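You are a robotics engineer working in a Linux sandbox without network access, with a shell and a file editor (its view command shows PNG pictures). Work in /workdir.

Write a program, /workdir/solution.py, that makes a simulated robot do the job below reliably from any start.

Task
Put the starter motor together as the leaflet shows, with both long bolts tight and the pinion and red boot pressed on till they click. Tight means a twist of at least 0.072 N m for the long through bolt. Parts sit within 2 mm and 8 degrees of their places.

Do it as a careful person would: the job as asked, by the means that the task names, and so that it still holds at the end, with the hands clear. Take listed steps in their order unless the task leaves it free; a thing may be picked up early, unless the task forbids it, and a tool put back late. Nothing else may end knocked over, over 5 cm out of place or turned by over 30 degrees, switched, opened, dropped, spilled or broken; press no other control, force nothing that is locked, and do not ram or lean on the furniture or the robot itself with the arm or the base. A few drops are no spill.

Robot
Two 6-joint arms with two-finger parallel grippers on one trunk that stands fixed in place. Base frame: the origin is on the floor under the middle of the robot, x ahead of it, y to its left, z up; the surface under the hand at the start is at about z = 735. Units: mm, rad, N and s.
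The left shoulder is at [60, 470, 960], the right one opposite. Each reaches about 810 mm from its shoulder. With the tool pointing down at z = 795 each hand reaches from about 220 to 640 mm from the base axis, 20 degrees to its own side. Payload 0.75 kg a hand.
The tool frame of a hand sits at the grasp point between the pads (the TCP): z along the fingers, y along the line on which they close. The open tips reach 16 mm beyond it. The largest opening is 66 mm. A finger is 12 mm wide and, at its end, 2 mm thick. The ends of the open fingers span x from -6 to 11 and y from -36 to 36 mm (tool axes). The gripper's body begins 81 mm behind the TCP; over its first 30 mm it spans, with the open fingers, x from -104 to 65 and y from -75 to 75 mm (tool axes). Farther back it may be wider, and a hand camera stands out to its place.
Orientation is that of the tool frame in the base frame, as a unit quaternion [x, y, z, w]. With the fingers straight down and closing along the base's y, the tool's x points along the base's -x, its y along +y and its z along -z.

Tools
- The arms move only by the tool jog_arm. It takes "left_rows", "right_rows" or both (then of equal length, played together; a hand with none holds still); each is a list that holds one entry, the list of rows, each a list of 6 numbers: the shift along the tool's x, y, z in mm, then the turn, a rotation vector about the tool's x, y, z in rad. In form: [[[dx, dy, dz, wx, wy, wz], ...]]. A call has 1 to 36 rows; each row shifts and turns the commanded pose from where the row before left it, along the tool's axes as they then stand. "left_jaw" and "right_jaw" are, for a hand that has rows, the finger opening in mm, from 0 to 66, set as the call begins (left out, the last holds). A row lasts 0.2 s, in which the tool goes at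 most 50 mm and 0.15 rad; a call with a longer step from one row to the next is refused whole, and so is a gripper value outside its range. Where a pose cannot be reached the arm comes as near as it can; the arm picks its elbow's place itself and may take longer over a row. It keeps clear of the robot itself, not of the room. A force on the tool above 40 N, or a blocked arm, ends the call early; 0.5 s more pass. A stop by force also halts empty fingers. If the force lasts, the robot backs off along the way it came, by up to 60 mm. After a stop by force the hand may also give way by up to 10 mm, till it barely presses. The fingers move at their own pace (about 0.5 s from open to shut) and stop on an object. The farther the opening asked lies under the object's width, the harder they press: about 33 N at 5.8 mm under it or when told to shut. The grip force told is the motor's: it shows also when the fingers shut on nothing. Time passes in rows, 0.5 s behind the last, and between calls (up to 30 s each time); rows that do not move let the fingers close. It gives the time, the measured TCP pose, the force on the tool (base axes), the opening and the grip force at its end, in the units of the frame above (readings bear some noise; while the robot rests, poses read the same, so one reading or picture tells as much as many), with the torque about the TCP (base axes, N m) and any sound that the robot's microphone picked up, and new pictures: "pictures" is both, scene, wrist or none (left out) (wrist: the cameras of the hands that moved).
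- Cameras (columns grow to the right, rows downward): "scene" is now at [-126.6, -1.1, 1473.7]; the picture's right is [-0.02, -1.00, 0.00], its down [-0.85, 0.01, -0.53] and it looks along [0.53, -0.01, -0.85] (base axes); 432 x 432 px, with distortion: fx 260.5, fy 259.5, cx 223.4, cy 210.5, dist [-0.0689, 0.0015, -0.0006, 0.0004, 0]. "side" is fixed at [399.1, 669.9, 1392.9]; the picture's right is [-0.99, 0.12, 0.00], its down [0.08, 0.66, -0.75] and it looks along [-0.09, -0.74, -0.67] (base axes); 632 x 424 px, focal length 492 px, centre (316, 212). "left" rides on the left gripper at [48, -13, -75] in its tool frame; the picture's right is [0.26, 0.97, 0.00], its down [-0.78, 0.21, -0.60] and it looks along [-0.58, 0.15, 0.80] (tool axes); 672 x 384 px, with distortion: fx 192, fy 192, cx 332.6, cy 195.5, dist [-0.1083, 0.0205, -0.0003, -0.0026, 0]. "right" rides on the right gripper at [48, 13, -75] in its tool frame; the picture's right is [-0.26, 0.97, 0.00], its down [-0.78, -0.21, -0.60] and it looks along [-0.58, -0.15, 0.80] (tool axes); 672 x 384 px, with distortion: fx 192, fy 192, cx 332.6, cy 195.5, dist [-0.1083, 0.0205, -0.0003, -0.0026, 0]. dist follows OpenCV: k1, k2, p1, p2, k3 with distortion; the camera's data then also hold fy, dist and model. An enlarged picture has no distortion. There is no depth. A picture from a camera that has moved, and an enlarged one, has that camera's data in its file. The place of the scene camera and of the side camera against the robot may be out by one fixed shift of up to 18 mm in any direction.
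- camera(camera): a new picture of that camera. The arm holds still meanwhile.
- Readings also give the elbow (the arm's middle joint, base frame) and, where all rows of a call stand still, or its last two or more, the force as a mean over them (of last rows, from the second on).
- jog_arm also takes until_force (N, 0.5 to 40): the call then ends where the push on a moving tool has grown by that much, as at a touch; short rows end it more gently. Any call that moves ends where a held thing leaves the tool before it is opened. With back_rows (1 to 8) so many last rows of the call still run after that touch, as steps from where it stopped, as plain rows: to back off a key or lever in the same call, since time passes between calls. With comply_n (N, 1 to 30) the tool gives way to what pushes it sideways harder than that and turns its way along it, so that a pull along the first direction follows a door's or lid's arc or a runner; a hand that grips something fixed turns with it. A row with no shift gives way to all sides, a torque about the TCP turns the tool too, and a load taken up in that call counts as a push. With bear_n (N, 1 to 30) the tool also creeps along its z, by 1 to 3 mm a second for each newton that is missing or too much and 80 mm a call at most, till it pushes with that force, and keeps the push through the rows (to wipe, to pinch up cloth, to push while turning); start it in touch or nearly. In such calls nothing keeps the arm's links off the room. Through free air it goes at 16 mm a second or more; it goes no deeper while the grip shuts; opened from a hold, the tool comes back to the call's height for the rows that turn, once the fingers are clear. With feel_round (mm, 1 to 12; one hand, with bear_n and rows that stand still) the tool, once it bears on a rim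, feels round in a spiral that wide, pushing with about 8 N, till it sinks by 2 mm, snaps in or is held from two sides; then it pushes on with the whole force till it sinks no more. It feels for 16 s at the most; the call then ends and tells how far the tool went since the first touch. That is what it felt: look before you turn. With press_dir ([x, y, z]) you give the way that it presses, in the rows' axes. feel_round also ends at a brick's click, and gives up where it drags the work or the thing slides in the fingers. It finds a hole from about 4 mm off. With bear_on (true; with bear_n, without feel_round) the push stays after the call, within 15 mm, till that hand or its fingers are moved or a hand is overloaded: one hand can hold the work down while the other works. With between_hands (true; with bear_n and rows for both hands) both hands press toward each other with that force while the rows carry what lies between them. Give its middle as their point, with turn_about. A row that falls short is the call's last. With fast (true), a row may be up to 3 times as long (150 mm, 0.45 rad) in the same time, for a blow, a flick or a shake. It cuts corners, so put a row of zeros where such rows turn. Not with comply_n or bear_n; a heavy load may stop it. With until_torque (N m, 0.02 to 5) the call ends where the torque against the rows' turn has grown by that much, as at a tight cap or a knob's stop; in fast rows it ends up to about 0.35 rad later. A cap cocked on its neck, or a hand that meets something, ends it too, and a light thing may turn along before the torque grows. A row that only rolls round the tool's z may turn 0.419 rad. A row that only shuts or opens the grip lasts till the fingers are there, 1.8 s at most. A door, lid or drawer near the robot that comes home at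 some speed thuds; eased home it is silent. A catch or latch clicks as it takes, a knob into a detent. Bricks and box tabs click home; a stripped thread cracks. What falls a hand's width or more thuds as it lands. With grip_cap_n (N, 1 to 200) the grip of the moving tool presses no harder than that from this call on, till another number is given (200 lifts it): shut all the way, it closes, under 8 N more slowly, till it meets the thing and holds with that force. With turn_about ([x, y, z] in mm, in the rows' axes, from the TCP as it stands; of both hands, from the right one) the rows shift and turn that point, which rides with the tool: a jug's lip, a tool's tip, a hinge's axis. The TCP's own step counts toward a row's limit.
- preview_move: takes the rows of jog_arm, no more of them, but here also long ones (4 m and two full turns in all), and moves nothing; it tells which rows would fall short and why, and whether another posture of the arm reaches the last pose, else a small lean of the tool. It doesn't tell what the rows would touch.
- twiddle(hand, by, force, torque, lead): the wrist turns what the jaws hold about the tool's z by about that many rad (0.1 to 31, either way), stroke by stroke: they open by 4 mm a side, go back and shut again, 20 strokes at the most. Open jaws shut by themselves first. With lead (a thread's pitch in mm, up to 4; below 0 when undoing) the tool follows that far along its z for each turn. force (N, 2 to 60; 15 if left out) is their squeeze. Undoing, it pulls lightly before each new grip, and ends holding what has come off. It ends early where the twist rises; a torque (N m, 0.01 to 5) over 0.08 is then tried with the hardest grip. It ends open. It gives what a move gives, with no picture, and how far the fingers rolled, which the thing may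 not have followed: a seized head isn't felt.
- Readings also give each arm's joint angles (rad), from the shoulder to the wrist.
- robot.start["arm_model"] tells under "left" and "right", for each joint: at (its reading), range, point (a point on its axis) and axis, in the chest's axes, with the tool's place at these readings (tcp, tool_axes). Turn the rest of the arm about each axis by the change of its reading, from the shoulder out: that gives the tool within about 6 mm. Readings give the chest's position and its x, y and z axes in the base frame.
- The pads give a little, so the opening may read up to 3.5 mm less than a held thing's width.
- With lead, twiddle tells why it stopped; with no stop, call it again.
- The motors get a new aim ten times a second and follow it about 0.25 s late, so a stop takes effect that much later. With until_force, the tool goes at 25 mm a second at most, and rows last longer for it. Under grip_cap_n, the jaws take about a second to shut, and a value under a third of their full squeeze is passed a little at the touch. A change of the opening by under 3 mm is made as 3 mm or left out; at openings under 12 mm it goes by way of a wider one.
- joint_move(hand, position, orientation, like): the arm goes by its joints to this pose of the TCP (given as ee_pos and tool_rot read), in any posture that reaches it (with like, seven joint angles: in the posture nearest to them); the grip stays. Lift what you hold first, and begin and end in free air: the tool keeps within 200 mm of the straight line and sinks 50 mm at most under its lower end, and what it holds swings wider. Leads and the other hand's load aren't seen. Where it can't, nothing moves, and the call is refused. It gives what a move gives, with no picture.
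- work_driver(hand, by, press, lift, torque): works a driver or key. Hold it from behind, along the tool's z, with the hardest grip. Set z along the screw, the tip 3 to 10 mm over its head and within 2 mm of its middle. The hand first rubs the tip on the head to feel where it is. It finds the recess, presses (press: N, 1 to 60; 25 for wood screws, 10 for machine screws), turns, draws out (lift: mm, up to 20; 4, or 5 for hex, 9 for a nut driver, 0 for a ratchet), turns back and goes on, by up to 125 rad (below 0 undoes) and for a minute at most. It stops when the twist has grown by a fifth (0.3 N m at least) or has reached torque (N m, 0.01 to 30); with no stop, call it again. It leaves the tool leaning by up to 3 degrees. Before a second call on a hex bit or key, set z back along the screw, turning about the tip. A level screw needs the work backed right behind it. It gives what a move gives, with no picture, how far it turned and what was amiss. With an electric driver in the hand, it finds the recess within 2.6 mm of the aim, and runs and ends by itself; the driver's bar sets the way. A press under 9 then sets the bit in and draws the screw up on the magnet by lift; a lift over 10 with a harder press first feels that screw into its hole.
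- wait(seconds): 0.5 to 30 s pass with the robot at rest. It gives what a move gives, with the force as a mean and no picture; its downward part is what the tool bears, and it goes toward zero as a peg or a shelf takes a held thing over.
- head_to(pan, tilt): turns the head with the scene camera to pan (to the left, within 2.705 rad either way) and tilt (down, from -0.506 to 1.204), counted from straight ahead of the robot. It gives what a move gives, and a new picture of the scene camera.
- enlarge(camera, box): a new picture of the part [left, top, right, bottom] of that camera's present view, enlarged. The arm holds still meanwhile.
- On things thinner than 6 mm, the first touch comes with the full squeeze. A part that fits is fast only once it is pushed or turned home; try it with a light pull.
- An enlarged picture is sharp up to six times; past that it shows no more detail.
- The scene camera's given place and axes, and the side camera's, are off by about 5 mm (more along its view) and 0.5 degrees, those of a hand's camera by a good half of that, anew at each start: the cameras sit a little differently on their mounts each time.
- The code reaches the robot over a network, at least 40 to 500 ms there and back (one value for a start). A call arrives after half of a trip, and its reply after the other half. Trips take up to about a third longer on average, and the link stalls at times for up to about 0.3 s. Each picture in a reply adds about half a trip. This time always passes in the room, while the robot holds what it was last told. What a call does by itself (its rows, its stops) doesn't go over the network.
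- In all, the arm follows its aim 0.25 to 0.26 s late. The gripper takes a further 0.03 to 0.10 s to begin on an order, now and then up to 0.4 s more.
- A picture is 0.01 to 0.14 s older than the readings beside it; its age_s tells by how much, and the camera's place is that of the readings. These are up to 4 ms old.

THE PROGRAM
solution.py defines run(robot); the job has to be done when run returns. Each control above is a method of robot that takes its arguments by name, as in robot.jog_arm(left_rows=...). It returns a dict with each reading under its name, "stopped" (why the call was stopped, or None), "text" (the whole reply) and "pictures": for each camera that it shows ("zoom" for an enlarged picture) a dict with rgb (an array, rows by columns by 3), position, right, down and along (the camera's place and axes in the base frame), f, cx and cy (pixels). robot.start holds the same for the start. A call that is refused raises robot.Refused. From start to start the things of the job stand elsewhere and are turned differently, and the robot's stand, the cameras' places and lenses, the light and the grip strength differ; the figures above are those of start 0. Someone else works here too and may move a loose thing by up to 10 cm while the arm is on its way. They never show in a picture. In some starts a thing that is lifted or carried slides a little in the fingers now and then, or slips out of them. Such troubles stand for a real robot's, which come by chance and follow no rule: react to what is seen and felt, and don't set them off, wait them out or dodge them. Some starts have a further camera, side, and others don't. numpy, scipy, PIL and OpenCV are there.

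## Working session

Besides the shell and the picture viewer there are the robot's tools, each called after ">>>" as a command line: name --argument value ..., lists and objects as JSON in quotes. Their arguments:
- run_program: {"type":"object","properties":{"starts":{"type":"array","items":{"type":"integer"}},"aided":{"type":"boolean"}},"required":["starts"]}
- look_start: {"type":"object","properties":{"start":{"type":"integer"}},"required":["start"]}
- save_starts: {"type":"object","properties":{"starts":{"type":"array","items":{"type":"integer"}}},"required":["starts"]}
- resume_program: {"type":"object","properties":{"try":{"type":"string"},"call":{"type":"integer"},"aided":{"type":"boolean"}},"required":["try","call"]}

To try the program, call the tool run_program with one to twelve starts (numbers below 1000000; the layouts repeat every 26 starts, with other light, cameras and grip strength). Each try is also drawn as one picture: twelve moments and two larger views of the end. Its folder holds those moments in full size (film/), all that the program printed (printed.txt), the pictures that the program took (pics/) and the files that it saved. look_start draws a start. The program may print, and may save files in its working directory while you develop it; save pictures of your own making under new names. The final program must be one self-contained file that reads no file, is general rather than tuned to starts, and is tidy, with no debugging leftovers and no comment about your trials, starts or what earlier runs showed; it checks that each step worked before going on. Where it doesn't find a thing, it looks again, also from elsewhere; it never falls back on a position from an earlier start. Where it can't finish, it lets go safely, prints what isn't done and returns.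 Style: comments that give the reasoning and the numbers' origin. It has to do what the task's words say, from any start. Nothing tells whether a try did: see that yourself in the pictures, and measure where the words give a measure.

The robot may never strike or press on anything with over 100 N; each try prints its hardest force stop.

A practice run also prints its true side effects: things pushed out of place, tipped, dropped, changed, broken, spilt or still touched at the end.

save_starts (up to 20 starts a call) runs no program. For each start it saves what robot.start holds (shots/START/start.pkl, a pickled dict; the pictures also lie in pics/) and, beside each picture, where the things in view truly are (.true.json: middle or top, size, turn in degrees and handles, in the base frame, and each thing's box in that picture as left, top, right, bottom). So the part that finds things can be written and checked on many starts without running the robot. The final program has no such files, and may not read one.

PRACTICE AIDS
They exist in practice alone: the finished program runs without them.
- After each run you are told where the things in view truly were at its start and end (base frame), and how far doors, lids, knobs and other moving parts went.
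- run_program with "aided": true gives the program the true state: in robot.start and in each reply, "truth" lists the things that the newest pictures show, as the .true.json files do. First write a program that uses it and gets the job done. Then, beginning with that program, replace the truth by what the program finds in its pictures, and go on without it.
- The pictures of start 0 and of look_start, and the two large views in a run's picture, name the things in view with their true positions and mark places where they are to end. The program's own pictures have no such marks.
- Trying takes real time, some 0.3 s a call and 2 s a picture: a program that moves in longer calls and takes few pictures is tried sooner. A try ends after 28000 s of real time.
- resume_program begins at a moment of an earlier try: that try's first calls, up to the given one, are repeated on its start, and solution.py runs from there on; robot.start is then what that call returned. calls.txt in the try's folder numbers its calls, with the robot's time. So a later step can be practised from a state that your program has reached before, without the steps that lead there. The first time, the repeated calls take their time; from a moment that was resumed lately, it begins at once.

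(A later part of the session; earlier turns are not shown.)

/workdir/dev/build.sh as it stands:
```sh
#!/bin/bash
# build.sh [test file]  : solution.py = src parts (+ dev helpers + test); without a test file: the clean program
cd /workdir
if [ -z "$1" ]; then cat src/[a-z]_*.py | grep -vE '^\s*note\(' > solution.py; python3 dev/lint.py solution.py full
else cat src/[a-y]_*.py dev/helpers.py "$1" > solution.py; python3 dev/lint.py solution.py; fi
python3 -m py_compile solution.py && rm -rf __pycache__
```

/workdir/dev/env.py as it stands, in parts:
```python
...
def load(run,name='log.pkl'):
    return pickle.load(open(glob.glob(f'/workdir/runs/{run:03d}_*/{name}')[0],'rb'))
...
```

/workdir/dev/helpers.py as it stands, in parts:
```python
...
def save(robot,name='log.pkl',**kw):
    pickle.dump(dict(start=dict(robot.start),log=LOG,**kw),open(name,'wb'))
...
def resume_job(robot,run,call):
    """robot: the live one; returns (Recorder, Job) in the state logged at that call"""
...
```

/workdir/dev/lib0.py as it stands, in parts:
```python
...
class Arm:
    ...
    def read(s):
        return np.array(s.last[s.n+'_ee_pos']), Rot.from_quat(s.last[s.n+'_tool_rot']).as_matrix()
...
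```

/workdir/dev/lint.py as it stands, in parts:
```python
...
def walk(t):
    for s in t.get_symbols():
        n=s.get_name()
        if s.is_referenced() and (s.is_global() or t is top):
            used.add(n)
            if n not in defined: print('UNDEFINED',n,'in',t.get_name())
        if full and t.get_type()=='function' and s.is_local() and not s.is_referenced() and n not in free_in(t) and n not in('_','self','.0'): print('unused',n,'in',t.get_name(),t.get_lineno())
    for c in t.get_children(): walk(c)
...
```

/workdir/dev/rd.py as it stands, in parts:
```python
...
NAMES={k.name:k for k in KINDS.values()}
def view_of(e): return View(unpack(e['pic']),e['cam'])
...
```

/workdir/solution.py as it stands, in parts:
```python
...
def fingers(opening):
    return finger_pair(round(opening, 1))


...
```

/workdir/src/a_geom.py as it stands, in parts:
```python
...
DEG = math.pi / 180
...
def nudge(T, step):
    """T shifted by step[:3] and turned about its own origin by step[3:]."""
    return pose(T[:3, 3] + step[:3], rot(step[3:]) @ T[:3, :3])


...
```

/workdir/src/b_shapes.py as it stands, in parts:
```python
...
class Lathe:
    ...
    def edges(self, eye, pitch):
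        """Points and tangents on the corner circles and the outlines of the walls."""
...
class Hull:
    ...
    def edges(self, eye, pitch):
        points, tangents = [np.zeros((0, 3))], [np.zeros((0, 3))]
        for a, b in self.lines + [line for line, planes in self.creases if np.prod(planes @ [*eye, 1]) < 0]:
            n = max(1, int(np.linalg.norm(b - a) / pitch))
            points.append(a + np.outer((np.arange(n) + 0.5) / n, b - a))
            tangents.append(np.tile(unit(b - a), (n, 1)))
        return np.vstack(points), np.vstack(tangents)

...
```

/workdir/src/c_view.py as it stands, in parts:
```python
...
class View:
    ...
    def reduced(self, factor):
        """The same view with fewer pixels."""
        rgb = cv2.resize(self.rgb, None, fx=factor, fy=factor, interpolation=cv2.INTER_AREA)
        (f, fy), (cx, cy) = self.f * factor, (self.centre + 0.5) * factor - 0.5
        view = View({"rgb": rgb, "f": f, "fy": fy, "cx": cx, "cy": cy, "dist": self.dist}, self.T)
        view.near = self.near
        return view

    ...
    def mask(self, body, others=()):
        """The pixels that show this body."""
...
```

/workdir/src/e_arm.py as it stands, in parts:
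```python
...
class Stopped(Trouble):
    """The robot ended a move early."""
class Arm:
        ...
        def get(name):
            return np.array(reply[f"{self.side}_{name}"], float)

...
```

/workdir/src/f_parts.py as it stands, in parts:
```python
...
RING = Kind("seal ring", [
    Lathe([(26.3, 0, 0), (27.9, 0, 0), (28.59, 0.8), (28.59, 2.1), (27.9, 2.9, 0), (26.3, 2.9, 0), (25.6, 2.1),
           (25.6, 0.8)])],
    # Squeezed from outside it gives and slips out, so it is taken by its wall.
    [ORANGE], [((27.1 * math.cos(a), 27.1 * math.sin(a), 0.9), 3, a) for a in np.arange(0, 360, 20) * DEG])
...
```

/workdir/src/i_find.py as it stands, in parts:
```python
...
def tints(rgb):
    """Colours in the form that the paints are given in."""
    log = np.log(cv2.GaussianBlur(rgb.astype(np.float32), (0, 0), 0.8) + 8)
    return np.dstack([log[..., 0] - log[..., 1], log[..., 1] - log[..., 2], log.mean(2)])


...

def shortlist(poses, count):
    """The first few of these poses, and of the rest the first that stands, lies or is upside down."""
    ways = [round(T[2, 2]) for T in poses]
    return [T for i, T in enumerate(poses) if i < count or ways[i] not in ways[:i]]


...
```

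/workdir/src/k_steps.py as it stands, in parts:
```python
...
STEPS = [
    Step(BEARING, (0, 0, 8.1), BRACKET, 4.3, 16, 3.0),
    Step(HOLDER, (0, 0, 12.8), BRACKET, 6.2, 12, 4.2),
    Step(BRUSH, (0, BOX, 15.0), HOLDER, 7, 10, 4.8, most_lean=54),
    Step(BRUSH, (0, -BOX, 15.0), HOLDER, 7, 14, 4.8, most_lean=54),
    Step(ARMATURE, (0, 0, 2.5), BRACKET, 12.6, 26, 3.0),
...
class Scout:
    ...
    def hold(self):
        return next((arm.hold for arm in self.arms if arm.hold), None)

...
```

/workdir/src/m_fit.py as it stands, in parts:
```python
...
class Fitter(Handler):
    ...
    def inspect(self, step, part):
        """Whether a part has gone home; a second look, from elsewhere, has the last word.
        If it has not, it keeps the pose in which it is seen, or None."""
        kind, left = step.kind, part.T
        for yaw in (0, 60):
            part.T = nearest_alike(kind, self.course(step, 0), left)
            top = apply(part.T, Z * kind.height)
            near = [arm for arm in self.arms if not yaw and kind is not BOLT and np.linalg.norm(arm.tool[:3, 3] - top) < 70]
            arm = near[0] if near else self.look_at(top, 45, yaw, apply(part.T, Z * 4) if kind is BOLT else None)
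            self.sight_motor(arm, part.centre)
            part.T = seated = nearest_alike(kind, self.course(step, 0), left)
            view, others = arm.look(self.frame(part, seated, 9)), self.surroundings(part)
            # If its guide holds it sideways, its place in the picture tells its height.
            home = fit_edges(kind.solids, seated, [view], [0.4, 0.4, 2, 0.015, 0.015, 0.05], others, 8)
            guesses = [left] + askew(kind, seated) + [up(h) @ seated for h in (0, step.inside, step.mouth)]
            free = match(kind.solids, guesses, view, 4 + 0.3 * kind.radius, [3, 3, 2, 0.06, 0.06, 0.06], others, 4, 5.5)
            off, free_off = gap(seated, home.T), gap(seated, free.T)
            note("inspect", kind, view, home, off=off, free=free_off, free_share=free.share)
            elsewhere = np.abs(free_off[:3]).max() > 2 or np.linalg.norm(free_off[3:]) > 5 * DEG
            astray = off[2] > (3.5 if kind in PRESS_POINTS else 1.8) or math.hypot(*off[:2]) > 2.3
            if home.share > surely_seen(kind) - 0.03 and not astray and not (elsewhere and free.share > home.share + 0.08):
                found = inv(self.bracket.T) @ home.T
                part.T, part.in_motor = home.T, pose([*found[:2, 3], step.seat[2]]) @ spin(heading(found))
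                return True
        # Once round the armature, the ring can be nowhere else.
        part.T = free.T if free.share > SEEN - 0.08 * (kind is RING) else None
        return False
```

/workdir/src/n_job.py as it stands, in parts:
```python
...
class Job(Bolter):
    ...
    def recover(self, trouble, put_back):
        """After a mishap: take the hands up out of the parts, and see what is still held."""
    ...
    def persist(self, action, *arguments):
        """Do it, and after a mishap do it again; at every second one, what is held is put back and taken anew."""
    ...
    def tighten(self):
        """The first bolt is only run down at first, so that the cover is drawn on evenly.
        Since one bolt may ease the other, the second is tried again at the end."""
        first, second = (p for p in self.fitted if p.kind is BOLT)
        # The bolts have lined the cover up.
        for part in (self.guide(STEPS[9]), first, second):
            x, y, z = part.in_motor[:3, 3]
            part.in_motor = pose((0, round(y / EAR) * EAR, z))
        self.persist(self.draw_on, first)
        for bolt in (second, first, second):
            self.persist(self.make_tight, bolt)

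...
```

View /tmp/a.png

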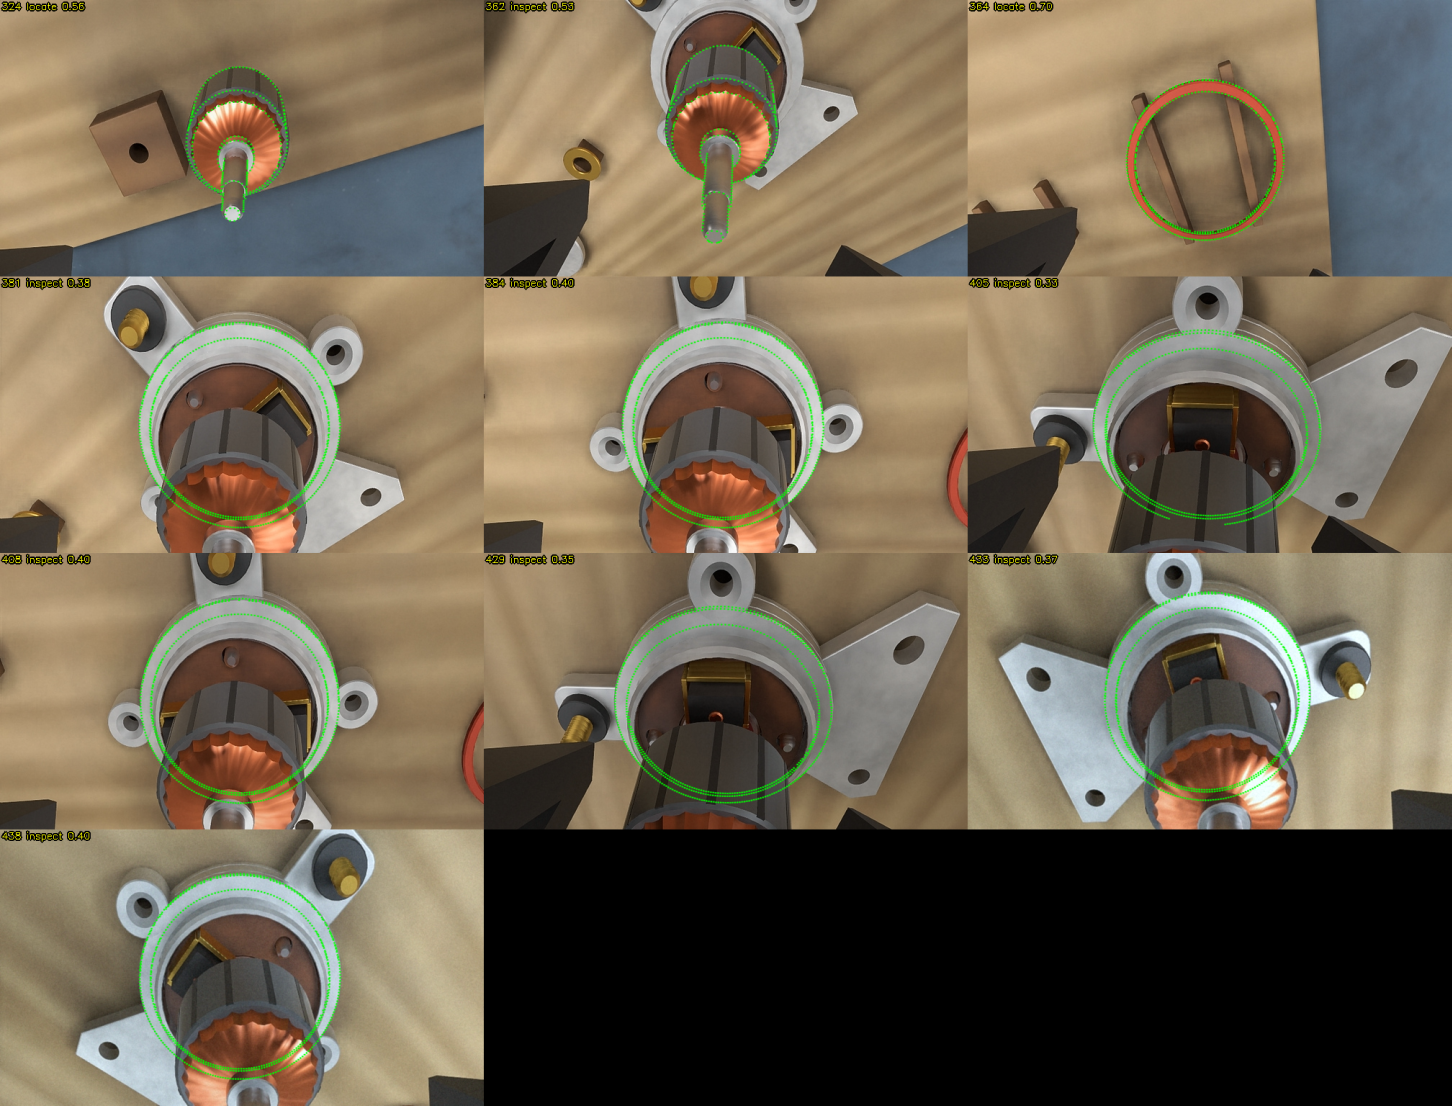

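```bash
cd /workdir && cat > dev/k7.py <<'EOF'
exec(open('/workdir/dev/rd.py').read().split("if __name__")[0])
R=[]
for f in sorted(glob.glob('/workdir/runs/06[3-9]*/log.pkl')+glob.glob('/workdir/runs/07*/log.pkl')):
    try: d=pickle.load(open(f,'rb'))
    except Exception: continue
    for e in d['log']:
        if e['tag']=='note' and e.get('kind')=='seal ring' and e['what']=='inspect':
            v=view_of(e).reduced(.5); others=[(NAMES[n].solids,T) for n,T in e['world'] if n in('armature','end bracket')]
            seated=nudge(e['T'],-e['off']); out=[]
            for T in (e['T'],nudge(seated,e['free'])):
                m=v.mask((RING.solids,T),others); out.append((tints(v.rgb)[m][:,0]>.5).mean())
            R.append((round(out[0],2),round(out[1],2),round(e['share'],2),round(e['free_share'],2),f[14:26],e['n']))
R.sort(); print(len(R))
for r in R[:48]: print(*r)
print([r[0] for r in R[48:]])
EOF
time python3 dev/k7.py
```

```text
150
0.0 0.0 0.32 0.34 073_start220 482
0.0 0.0 0.32 0.36 073_start220 530
0.0 0.0 0.33 0.34 073_start220 405
0.0 0.0 0.35 0.34 073_start220 511
0.0 0.0 0.35 0.34 073_start220 563
0.0 0.0 0.35 0.35 073_start220 429
0.0 0.0 0.36 0.37 073_start220 441
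0.0 0.0 0.37 0.37 073_start220 433
0.0 0.0 0.37 0.38 073_start220 486
0.0 0.0 0.37 0.38 073_start220 567
0.0 0.0 0.38 0.38 073_start220 381
0.0 0.0 0.38 0.38 073_start220 538
0.0 0.0 0.38 0.38 073_start220 597
0.0 0.0 0.38 0.39 073_start220 463
0.0 0.0 0.38 0.39 073_start220 491
0.0 0.0 0.38 0.39 073_start220 593
0.0 0.0 0.39 0.4 073_start220 466
0.0 0.0 0.39 0.41 073_start220 514
0.0 0.0 0.4 0.4 073_start220 438
0.0 0.0 0.4 0.4 073_start220 541
0.0 0.0 0.4 0.41 073_start220 384
0.0 0.0 0.4 0.41 073_start220 408
0.0 0.0 0.4 0.41 073_start220 533
0.0 0.0 0.41 0.41 073_start220 495
0.11 0.59 0.33 0.41 071_start217 244
0.11 0.95 0.3 0.57 065_start181 300
0.13 0.96 0.32 0.61 072_start217 337
0.13 0.96 0.33 0.62 071_start217 688
0.13 0.96 0.33 0.63 071_start217 607
0.13 0.96 0.34 0.63 071_start217 337
0.13 0.96 0.34 0.63 071_start217 421
0.13 0.97 0.35 0.63 071_start217 508
0.14 0.96 0.34 0.61 071_start217 734
0.14 0.96 0.35 0.61 071_start217 397
0.14 0.96 0.35 0.61 071_start217 757
0.14 0.96 0.36 0.6 071_start217 441
0.14 0.96 0.36 0.61 072_start217 362
0.14 0.97 0.34 0.61 071_start217 556
0.14 0.97 0.34 0.61 072_start217 380
0.14 0.97 0.34 0.62 071_start217 581
0.14 0.97 0.35 0.61 071_start217 356
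0.14 0.97 0.35 0.61 071_start217 626
0.14 0.97 0.35 0.61 071_start217 667
0.14 0.97 0.35 0.61 071_start217 711
0.14 0.97 0.35 0.62 071_start217 459
0.14 0.97 0.35 0.62 071_start217 649
0.14 0.97 0.36 0.6 071_start217 316
0.14 0.97 0.36 0.61 071_start217 289
[np.float64(0.14), np.float64(0.14), np.float64(0.14), np.float64(0.14), np.float64(0.15), np.float64(0.15), np.float64(0.15), np.float64(0.16), np.float64(0.18), np.float64(0.18), np.float64(0.18), np.float64(0.2), np.float64(0.2), np.float64(0.21), np.float64(0.23), np.float64(0.23), np.float64(0.23), np.float64(0.24), np.float64(0.25), np.float64(0.25), np.float64(0.26), np.float64(0.27), np.float64(0.27), np.float64(0.27), np.float64(0.27), np.float64(0.27), np.float64(0.27), np.float64(0.28), np.float64(0.28), np.float64(0.28), np.float64(0.28), np.float64(0.29), np.float64(0.29), np.float64(0.29), np.float64(0.29), np.float64(0.29), np.float64(0.29), np.float64(0.29), np.float64(0.29), np.float64(0.3), np.float64(0.3), np.float64(0.3), np.float64(0.31), np.float64(0.31), np.float64(0.31), np.float64(0.33), np.float64(0.33), np.float64(0.33), np.float64(0.35), np.float64(0.37), np.float64(0.42), np.float64(0.43), np.float64(0.44), np.float64(0.5), np.float64(0.86), np.float64(0.86), np.float64(0.86), np.float64(0.86), np.float64(0.86), np.float64(0.87), np.float64(0.87), np.float64(0.87), np.float64(0.88), np.float64(0.88), np.float64(0.88), np.float64(0.88), np.float64(0.88), np.float64(0.89), np.float64(0.89), np.float64(0.89), np.float64(0.89), np.float64(0.89), np.float64(0.9), np.float64(0.9), np.float64(0.9), np.float64(0.9), np.float64(0.9), np.float64(0.9), np.float64(0.9), np.float64(0.9), np.float64(0.9), np.float64(0.91), np.float64(0.91), np.float64(0.91), np.float64(0.91), np.float64(0.91), np.float64(0.91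), np.float64(0.92), np.float64(0.92), np.float64(0.92), np.float64(0.92), np.float64(0.92), np.float64(0.92), np.float64(0.93), np.float64(0.93), np.float64(0.93), np.float64(0.93), np.float64(0.94), np.float64(0.94), np.float64(0.94), np.float64(0.95), np.float64(0.96)]
real	0m28.317s
user	0m50.913s
sys	0m2.072s
```

```bash
cd /workdir && cat dev/x6.py; python3 - <<'EOF'
def sub(f,a,b):
    s=open(f).read(); assert s.count(a)==1,(f,a,s.count(a)); open(f,'w').write(s.replace(a,b))
sub('src/m_fit.py','''            elsewhere = np.abs(free_off[:3]).max() > 2 or np.linalg.norm(free_off[3:]) > 5 * DEG
''','''            if kind is RING and not any(shows_orange(view, (kind.solids, fit.T), others) for fit in (home, free)):
                # The bare bracket's rim has much the same edges.
                free = free._replace(share=0)
                continue
            elsewhere = np.abs(free_off[:3]).max() > 2 or np.linalg.norm(free_off[3:]) > 5 * DEG
''')
sub('src/i_find.py','''def shortlist(poses, count):
''','''def shows_orange(view, body, others):
    """Whether a twentieth of what lies inside a body's outline is as red as the ring, in any light."""
    view = view.reduced(0.5)
    redness = tints(view.rgb)[view.mask(body, [*others, *view.near])][:, 0]
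    return (redness > 0.5).sum() > len(redness) / 20


def shortlist(poses, count):
''')
EOF
grep -E "^(375|611|731|650) " runs/073_start22[0259]/calls.txt
cat > dev/x7.py <<'EOF'
def run(robot):
    cases={'073_start229':(611,1195.7,11),'073_start225':(731,1251,11),'073_start222':(650,1174,11),'073_start220':(375,703,7)}
    name=min(cases,key=lambda k:abs(cases[k][1]-robot.start['clock'])); call,_,task=cases[name]
    global PATIENCE
    PATIENCE=330
    robot,job=resume_job(robot,name,call); robot.limit=call+330
    try:
        part=job.hold.part; job.recover(Stopped('drop'),False)
        step=STEPS[task-2]; job.persist(job.fit_part,step,part); print('DONE')
    except Trouble as e: print('GAVE UP',e)
    except Exception: print(traceback.format_exc()[-700:])
    save(robot)
EOF
dev/build.sh dev/x7.py
```

```text
def run(robot):
    robot,job=resume_job(robot,'071_start217',333); robot.limit=520
    job.recover(None,False); plain=list(job.tasks())
    job.tasks=lambda: plain[7:8]
    print(plain[7][0]); go_on(robot,job)
runs/073_start220/calls.txt:375 702.9 s jog_arm
runs/073_start220/calls.txt:611 1220.5 s jog_arm
runs/073_start220/calls.txt:650 1289.9 s jog_arm
runs/073_start220/calls.txt:731 1442.2 s jog_arm
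runs/073_start222/calls.txt:375 693.0 s jog_arm
runs/073_start222/calls.txt:611 1113.0 s jog_arm
runs/073_start222/calls.txt:650 1173.7 s jog_arm
runs/073_start222/calls.txt:731 1312.3 s jog_arm
runs/073_start225/calls.txt:375 656.6 s jog_arm
runs/073_start225/calls.txt:611 1071.7 s jog_arm
runs/073_start225/calls.txt:650 1134.0 s enlarge
runs/073_start225/calls.txt:731 1251.4 s jog_arm
runs/073_start229/calls.txt:375 734.8 s enlarge
runs/073_start229/calls.txt:611 1195.7 s jog_arm
runs/073_start229/calls.txt:650 1261.4 s enlarge
runs/073_start229/calls.txt:731 1540.2 s jog_arm
```

>>> resume_program --try "073_start229" --call 611

```text
start 229: the program ran to its end; ended at 1412 s after 110 calls; force stops 0; side effects: none; picture: runs/074_start229/film.png
truly, at the start (base frame, mm): starter end bracket middle [412.0, -130.0, 756.0], turned -90.0 degrees; ball bearing middle [355.0, -30.0, 756.0], turned -90.0 degrees; brown brush holder middle [355.0, 45.0, 758.0], turned -90.0 degrees; carbon brush middle [479.0, -217.0, 751.0], turned -134.0 degrees; carbon brush middle [400.0, 39.0, 751.0], turned 96.0 degrees; starter armature middle [433.0, 152.0, 795.0], turned -121.0 degrees; red seal ring middle [355.0, 125.0, 754.0], turned -90.0 degrees; black magnet housing middle [524.0, 45.0, 773.0], turned -157.0 degrees; brass shim middle [355.0, -225.0, 754.0], turned -90.0 degrees; starter nose cover middle [368.0, -284.0, 756.0], turned 2.0 degrees; long through bolt middle [485.0, -335.0, 782.0], turned -90.0 degrees; long through bolt middle [485.0, -385.0, 782.0], turned -90.0 degrees; steel pinion middle [546.0, -300.0, 741.0], turned -24.0 degrees; red terminal boot middle [484.0, -177.0, 752.0], turned -119.0 degrees; starter parts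 board middle [385.0, -130.0, 765.0], turned -90.0 degrees; green cross screwdriver middle [280.0, -280.0, 760.0], turned -90.0 degrees
truly, at the end (base frame, mm): starter end bracket middle [418.0, -125.0, 756.0], turned -91.0 degrees; ball bearing middle [416.0, -125.0, 756.0], turned -82.0 degrees; brown brush holder middle [417.0, -124.0, 763.0], turned -92.0 degrees; carbon brush middle [417.0, -139.0, 766.0], turned -92.0 degrees; carbon brush middle [417.0, -110.0, 766.0], turned 88.0 degrees; starter armature middle [417.0, -125.0, 798.0], turned 147.0 degrees; red seal ring middle [417.0, -125.0, 757.0], turned -150.0 degrees; black magnet housing middle [416.0, -125.0, 787.0], turned -147.0 degrees; brass shim middle [417.0, -124.0, 813.0], turned -36.0 degrees; starter nose cover middle [416.0, -125.0, 822.0], turned 89.0 degrees; long through bolt middle [417.0, -91.0, 792.0], turned -167.0 degrees; long through bolt middle [485.0, -385.0, 782.0], turned -90.0 degrees; steel pinion middle [546.0, -300.0, 741.0], turned -24.0 degrees; red terminal boot middle [485.0, -178.0, 753.0], turned -35.0 degrees; starter parts board middle [385.0, -130.0, 765.0], turned -90.0 degrees; green cross screwdriver middle [280.0, -280.0, 760.0], turned -90.0 degrees
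Setback: the right arm stopped: stopped in row 5 (right hand): the held thing left the tool; the commanded pose is now the measured one.
DONE
```

```bash
cd /workdir && cp -r src bak/src_17; rm -f /tmp/a.png; python3 dev/rd.py 74 229 0-9999 fallen,hold 2>&1 | cut -c1-170 | head -70; cat dev/build.sh dev/lint.py dev/smoke.py
```

```text
623 1215s fallen bolt 1
623 1215s detour bolt cost=18.52 arm=right lean=90
625 1225s fallen bolt 1
627 1229s grasp bolt [0.5 -0.3 0.4]
629 1232s shut bolt width=7.80
631 1234s hold bolt [-0.4 1.0 5.5|-0.0 -4.6 0.9] 0.58
634 1245s hold bolt [-0.3 -0.6 2.4|0.1 -2.0 -0.5] 0.58
644 1264s fallen bolt 1
644 1264s plan bolt cost=13.24 arm=right lean=48
646 1271s fallen bolt 1
656 1288s grasp bolt [0.8 0.1 1.0]
658 1291s shut bolt width=7.80
660 1293s hold bolt [-1.9 -1.8 2.0|0.9 -2.2 -1.0] 0.68
661 jog_arm {} ['stopped in row 5 (right hand): the held thing left the tool; the commanded pose is now the measured one']
661 1296s trouble  why=the right arm stopped: stopped in row 5 (right hand): the held thing left the tool; the commanded pose is now the measured one
676 1321s fallen bolt 
678 1325s fallen bolt 
680 1332s fallen bolt 1
680 1332s plan bolt cost=18.15 arm=right lean=48
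682 1338s fallen bolt 1
688 1349s grasp bolt [0.1 0.3 -0.3]
690 1352s shut bolt width=7.80
692 1354s hold bolt [-1.2 -0.4 2.4|0.2 -2.3 -0.2] 0.67
695 1364s hold bolt [-2.9 1.1 2.2|-0.6 -2.5 0.6] 0.66
696 1364s motor brack [0.4 0.6 0.6|-0.0 0.1 -0.3] 0.55
696 1364s refit cover [-0.0 0.0 0.0|0.1 -0.1 0.2] 0.53
699 1370s hold bolt [-0.1 -0.2 0.1|0.1 -0.0 -0.1] 0.64
700 1370s motor brack [-0.2 0.2 -0.4|0.0 0.1 -0.0] 0.58
700 1370s refit cover [-0.0 -0.0 0.0|0.1 -0.0 -0.0] 0.55
702 1376s settled bolt [-0.2 -0.1 0.3]
   lower 62.6(-1.2,0.1) 56.8(-0.4,-0.5) 52.2(-0.2,-0.1) 38.9(-1.1,-1.1) 25.7(-0.4,-0.3) 12.9(0.0,0.9)
709 1388s hold bolt [0.0 0.3 -0.1|-0.2 0.2 0.2] 0.59
710 1388s motor brack [-0.2 -0.3 0.6|-0.1 0.2 0.1] 0.60
710 1388s refit cover [0.0 0.0 0.0|0.0 0.0 0.0] 0.00
   lower -0.0(0.2,0.3)
720 1409s motor brack [1.2 -1.0 -0.4|0.8 -0.8 0.5] 0.56
721 1409s inspect bolt [-0.4 0.1 -0.5|-0.5 1.1 0.0] free=[-0.5 0.1 -0.3|-0.5 1.1 -0.0] free_share=0.67 0.68
#!/bin/bash
# build.sh [test file]  : solution.py = src parts (+ dev helpers + test); without a test file: the clean program
cd /workdir
if [ -z "$1" ]; then cat src/[a-z]_*.py | grep -vE '^\s*note\(' > solution.py; python3 dev/lint.py solution.py full
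else cat src/[a-y]_*.py dev/helpers.py "$1" > solution.py; python3 dev/lint.py solution.py; fi
python3 -m py_compile solution.py && rm -rf __pycache__
"""undefined globals, unused globals/locals/args, unknown attributes on self"""
import ast,symtable,builtins,sys,re
f=sys.argv[1]; src=open(f).read(); top=symtable.symtable(src,f,'exec'); full=len(sys.argv)>2
defined={s.get_name() for s in top.get_symbols() if s.is_assigned() or s.is_imported() or s.is_namespace()}|set(dir(builtins))
used=set()
def free_in(t):
    return {s.get_name() for c in t.get_children() for s in c.get_symbols() if s.is_free()}|{n for c in t.get_children() for n in free_in(c)}
def walk(t):
    for s in t.get_symbols():
        n=s.get_name()
        if s.is_referenced() and (s.is_global() or t is top):
            used.add(n)
            if n not in defined: print('UNDEFINED',n,'in',t.get_name())
        if full and t.get_type()=='function' and s.is_local() and not s.is_referenced() and n not in free_in(t) and n not in('_','self','.0'): print('unused',n,'in',t.get_name(),t.get_lineno())
    for c in t.get_children(): walk(c)
walk(top)
if full:
    print('unused globals',[n for n in defined-set(dir(builtins))-used if n!='run'])
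    tree=ast.parse(src); attrs={n.attr for n in ast.walk(tree) if isinstance(n,ast.Attribute) and isinstance(n.ctx,ast.Load)}
    print('unused methods',[m.name for c in ast.walk(tree) if isinstance(c,ast.ClassDef) for m in c.body if isinstance(m,ast.FunctionDef) and m.name not in attrs and not m.name.startswith('__')])
    print('unread attributes',{n.attr for n in ast.walk(tree) if isinstance(n,ast.Attribute) and isinstance(n.ctx,ast.Store)}-attrs)
import pickle,runpy,os
os.makedirs('/tmp/smoke',exist_ok=True); os.chdir('/tmp/smoke')
class Done(BaseException): pass
class R:
    Refused=RuntimeError; start=pickle.load(open('/workdir/shots/0/start.pkl','rb'))
    def __getattr__(s,n):
        def f(**k): raise Done(n)
        return f
try: runpy.run_path('/workdir/solution.py')['run'](R())
except Done as e: print('smoke ok, first call',e)
```

View /tmp/a.png

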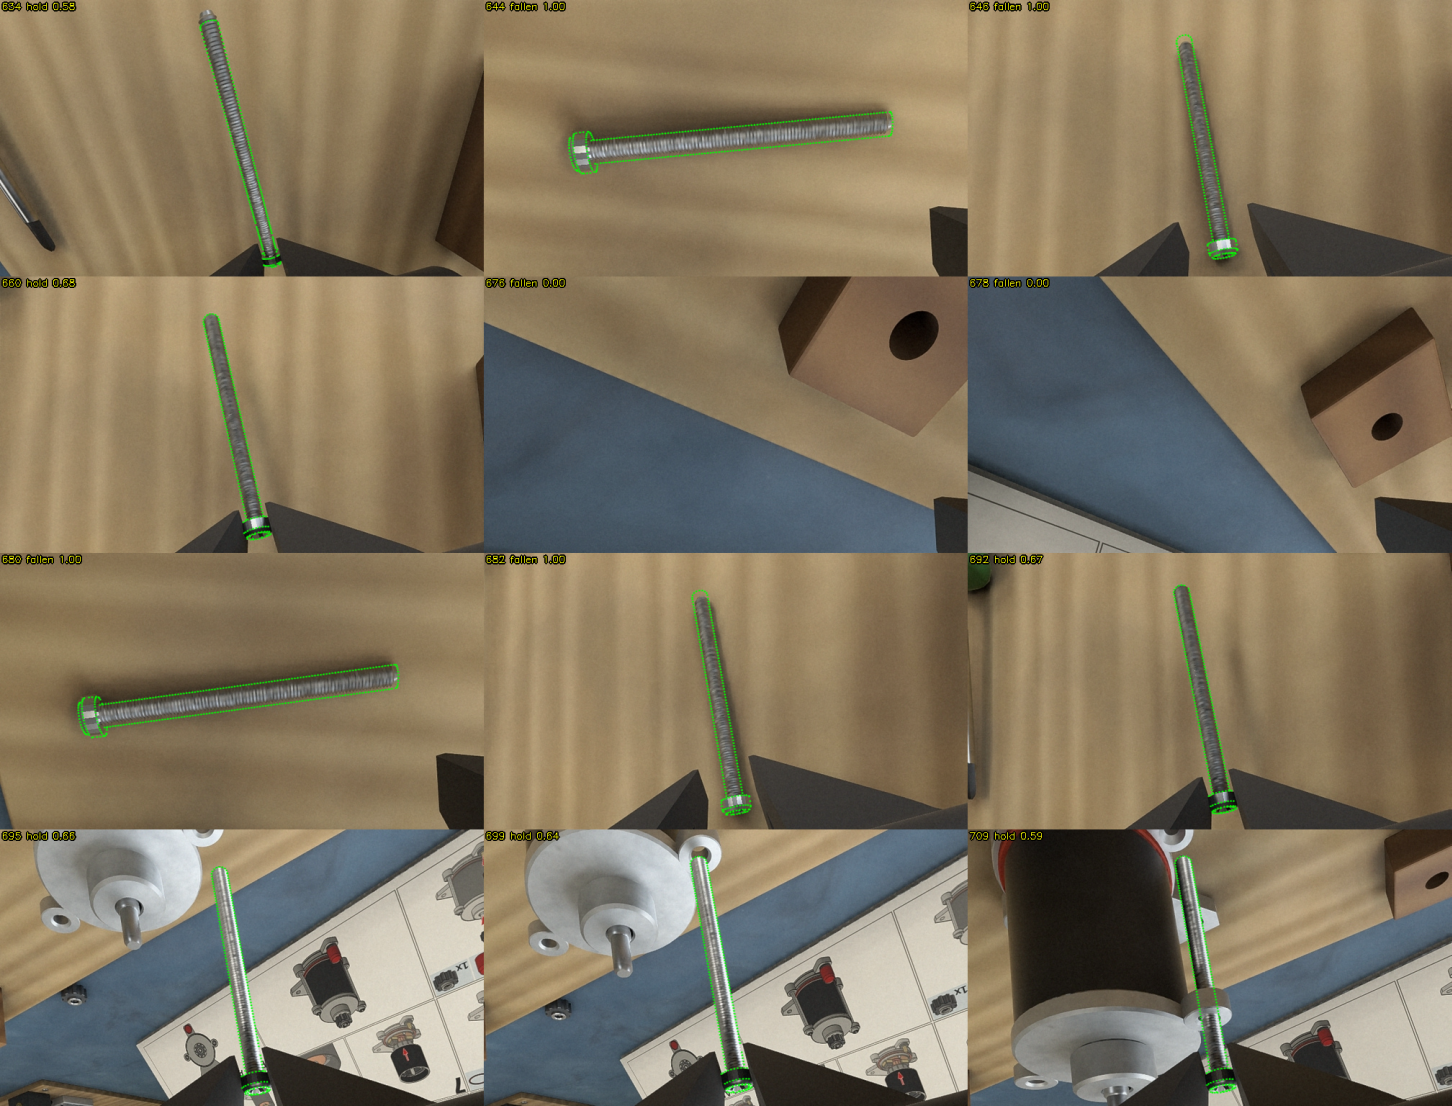

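```bash
cd /workdir && cat > dev/k8.py <<'EOF'
exec(open('/workdir/dev/rd.py').read().split("if __name__")[0])
for f in ['/workdir/runs/073_start220/log.pkl','/workdir/runs/072_start217/log.pkl','/workdir/runs/071_start208/log.pkl']:
    d=pickle.load(open(f,'rb')); out=[]
    for e in d['log']:
        if e['tag']=='note' and e.get('kind')=='seal ring' and e['what']=='inspect':
            v=view_of(e); v.near=[(fingers(66),e['tool'])]; others=[(NAMES[n].solids,T) for n,T in e['world'] if n in('armature','end bracket')]
            out.append(int(shows_orange(v,(RING.solids,e['T']),others)))
    print(f[14:26],out)
EOF
python3 dev/k8.py; dev/build.sh; python3 dev/smoke.py
cat > dev/dead.py <<'EOF'
"""assignments whose value is never read afterwards in the same function (and not in a loop)"""
import ast
tree=ast.parse(open('/workdir/solution.py').read())
for fn in ast.walk(tree):
    if isinstance(fn,ast.FunctionDef):
        loads=[n for n in ast.walk(fn) if isinstance(n,ast.Name) and isinstance(n.ctx,ast.Load)]
        for n in ast.walk(fn):
            if isinstance(n,ast.Name) and isinstance(n.ctx,ast.Store) and n.id!='_' and not any(l.id==n.id for l in loads): print(fn.name,n.id,n.lineno)
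EOF
python3 dev/dead.py; grep -nE "note|trial|start[s ]|earlier|run[s ]|practi|TODO|print" solution.py | cut -c1-170; wc -l solution.py; awk 'length>140' solution.py | wc -l; sed -n 1,32p solution.py
```

```text
073_start220 [0, 0, 0, 0, 0, 0, 0, 0, 0, 0, 0, 0, 0, 0, 0, 0, 0, 0, 0, 0, 0, 0, 0, 0]
072_start217 [1, 1, 1, 1, 1, 1, 1]
071_start208 [1, 1, 1]
unused eye in edges 179
unused z0 in prism 221
unused z1 in prism 221
unused normals in pixel_jacobian 418
unused base in pixel_jacobian 418
unused solids in fit_edges 437
unused others in fit_edges 437
unused start in fit_edges 437
unused opening in finger_pair 501
unused side in finger_pair 501
unused wanted in only_lines 898
unused without in cloud 1051
unused without in bodies 1058
unused near in bodies 1058
unused hinge in lies 1087
unused level in travel 1120
unused distance in viewpoints 1153
unused tilts in viewpoints 1153
unused roll in viewpoints 1153
unused away in viewpoints 1153
unused errors in misfit 1211
unused room in peaks 1348
unused foot in candidates 1359
unused height in clutter 1384
unused count in shortlist 1466
unused ways in shortlist 1466
unused T in look_alikes 1567
unused rise in move 1609
unused most_lean in move 1609
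unused leaning in move 1609
unused cloud in free_spots 1650
unused spot in set_down 1662
unused kind in set_down 1662
unused poses in nip 1691
unused yaw in look_at 1861
unused kind in hull 2019
unused shape in check_hold 2082
unused seated in askew 2156
unused pivot in askew 2156
unused lift in askew 2156
unused bearing in plan_push 2356
unused leaning in plan_push 2356
unused inner in cross_angle 2496
unused outer in cross_angle 2496
unused x in tighten 2736
unused globals []
unused methods []
unread attributes set()
smoke ok, first call joint_move
tighten x 2742
98:        self.start = self.corners[:, :2]
157:            for r, z in start + np.outer(np.arange(n + 1) / max(n, 1), span):
370:        what it changes along them. pixels: (edges, trials, 2)."""
388:    run = unit(view.project(world + 0.05 * tangents @ T[:3, :3].T) - pixels)
494:PALM = [box(-25, 23, -77, 77, -110, -77, False),  # the rail that the fingers run on
706:            start = self.aim
775:        q = self.q if start is None else start
784:        """Joint angles along the even turn of all joints from start to end."""
786:        return [start + (end - start) * share for share in eased(max(way / 32, np.abs(end - start).max() / 0.1))]
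1129:        start = arm.tool
1138:            rising = [] if high[0] is start else arm.line(high[0], pace=22)
2580:        start = arm.rolled
2732:                print(f"Setback: {trouble}.")
2737:        """The first bolt is only run down at first, so that the cover is drawn on evenly.
2775:                print(f"The hands may not be clear: {trouble}.")
2785:            print(f"Stopped, since {trouble}. Not done: {', '.join(what for what, _ in tasks[index:])}.")
2788:        print("The starter motor is put together.")
2789 solution.py
0
import contextlib
import functools
import itertools
import math
from typing import NamedTuple

import cv2
import numpy as np
from scipy.optimize import least_squares
from scipy.spatial import ConvexHull
from scipy.spatial.transform import Rotation

# ---------------------------------------------------------------------------
# Poses: 4 x 4 matrices, lengths in mm
# ---------------------------------------------------------------------------

X, Y, Z = np.eye(3)
DEG = math.pi / 180


def unit(v):
    v = np.asarray(v, float)
    return v / (np.linalg.norm(v, axis=-1, keepdims=True) + 1e-12)


def rot(vector):
    return cv2.Rodrigues(np.asarray(vector, float))[0]


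def rotvec(matrix):
    return Rotation.from_matrix(matrix).as_rotvec()
```

```bash
cd /workdir && python3 - <<'EOF'
def sub(f,a,b):
    s=open(f).read(); assert s.count(a)==1,(f,a,s.count(a)); open(f,'w').write(s.replace(a,b))
sub('src/n_job.py','x, y, z = part.in_motor[:3, 3]','y, z = part.in_motor[1:3, 3]')
sub('src/c_view.py','(edges, trials, 2)','(edges, offsets, 2)')
sub('src/a_geom.py','import contextlib\n','''"""Puts the starter motor together in the leaflet's order.

The head's camera finds the parts, and the hands' cameras measure them by laying models on
their edges. The arms are soft and their readings are off, so both are first calibrated on
the end bracket, and each part is brought home by seeing it and the motor from one camera.
Every step is checked by sight, touch or sound, and is done again after a mishap.
"""
import contextlib
''')
EOF
dev/build.sh | tail -3; python3 dev/smoke.py; python3 dev/dead.py; cp solution.py bak/solution_A.py; cp -r src bak/src_18
```

```text
unused globals []
unused methods []
unread attributes set()
smoke ok, first call joint_move
```

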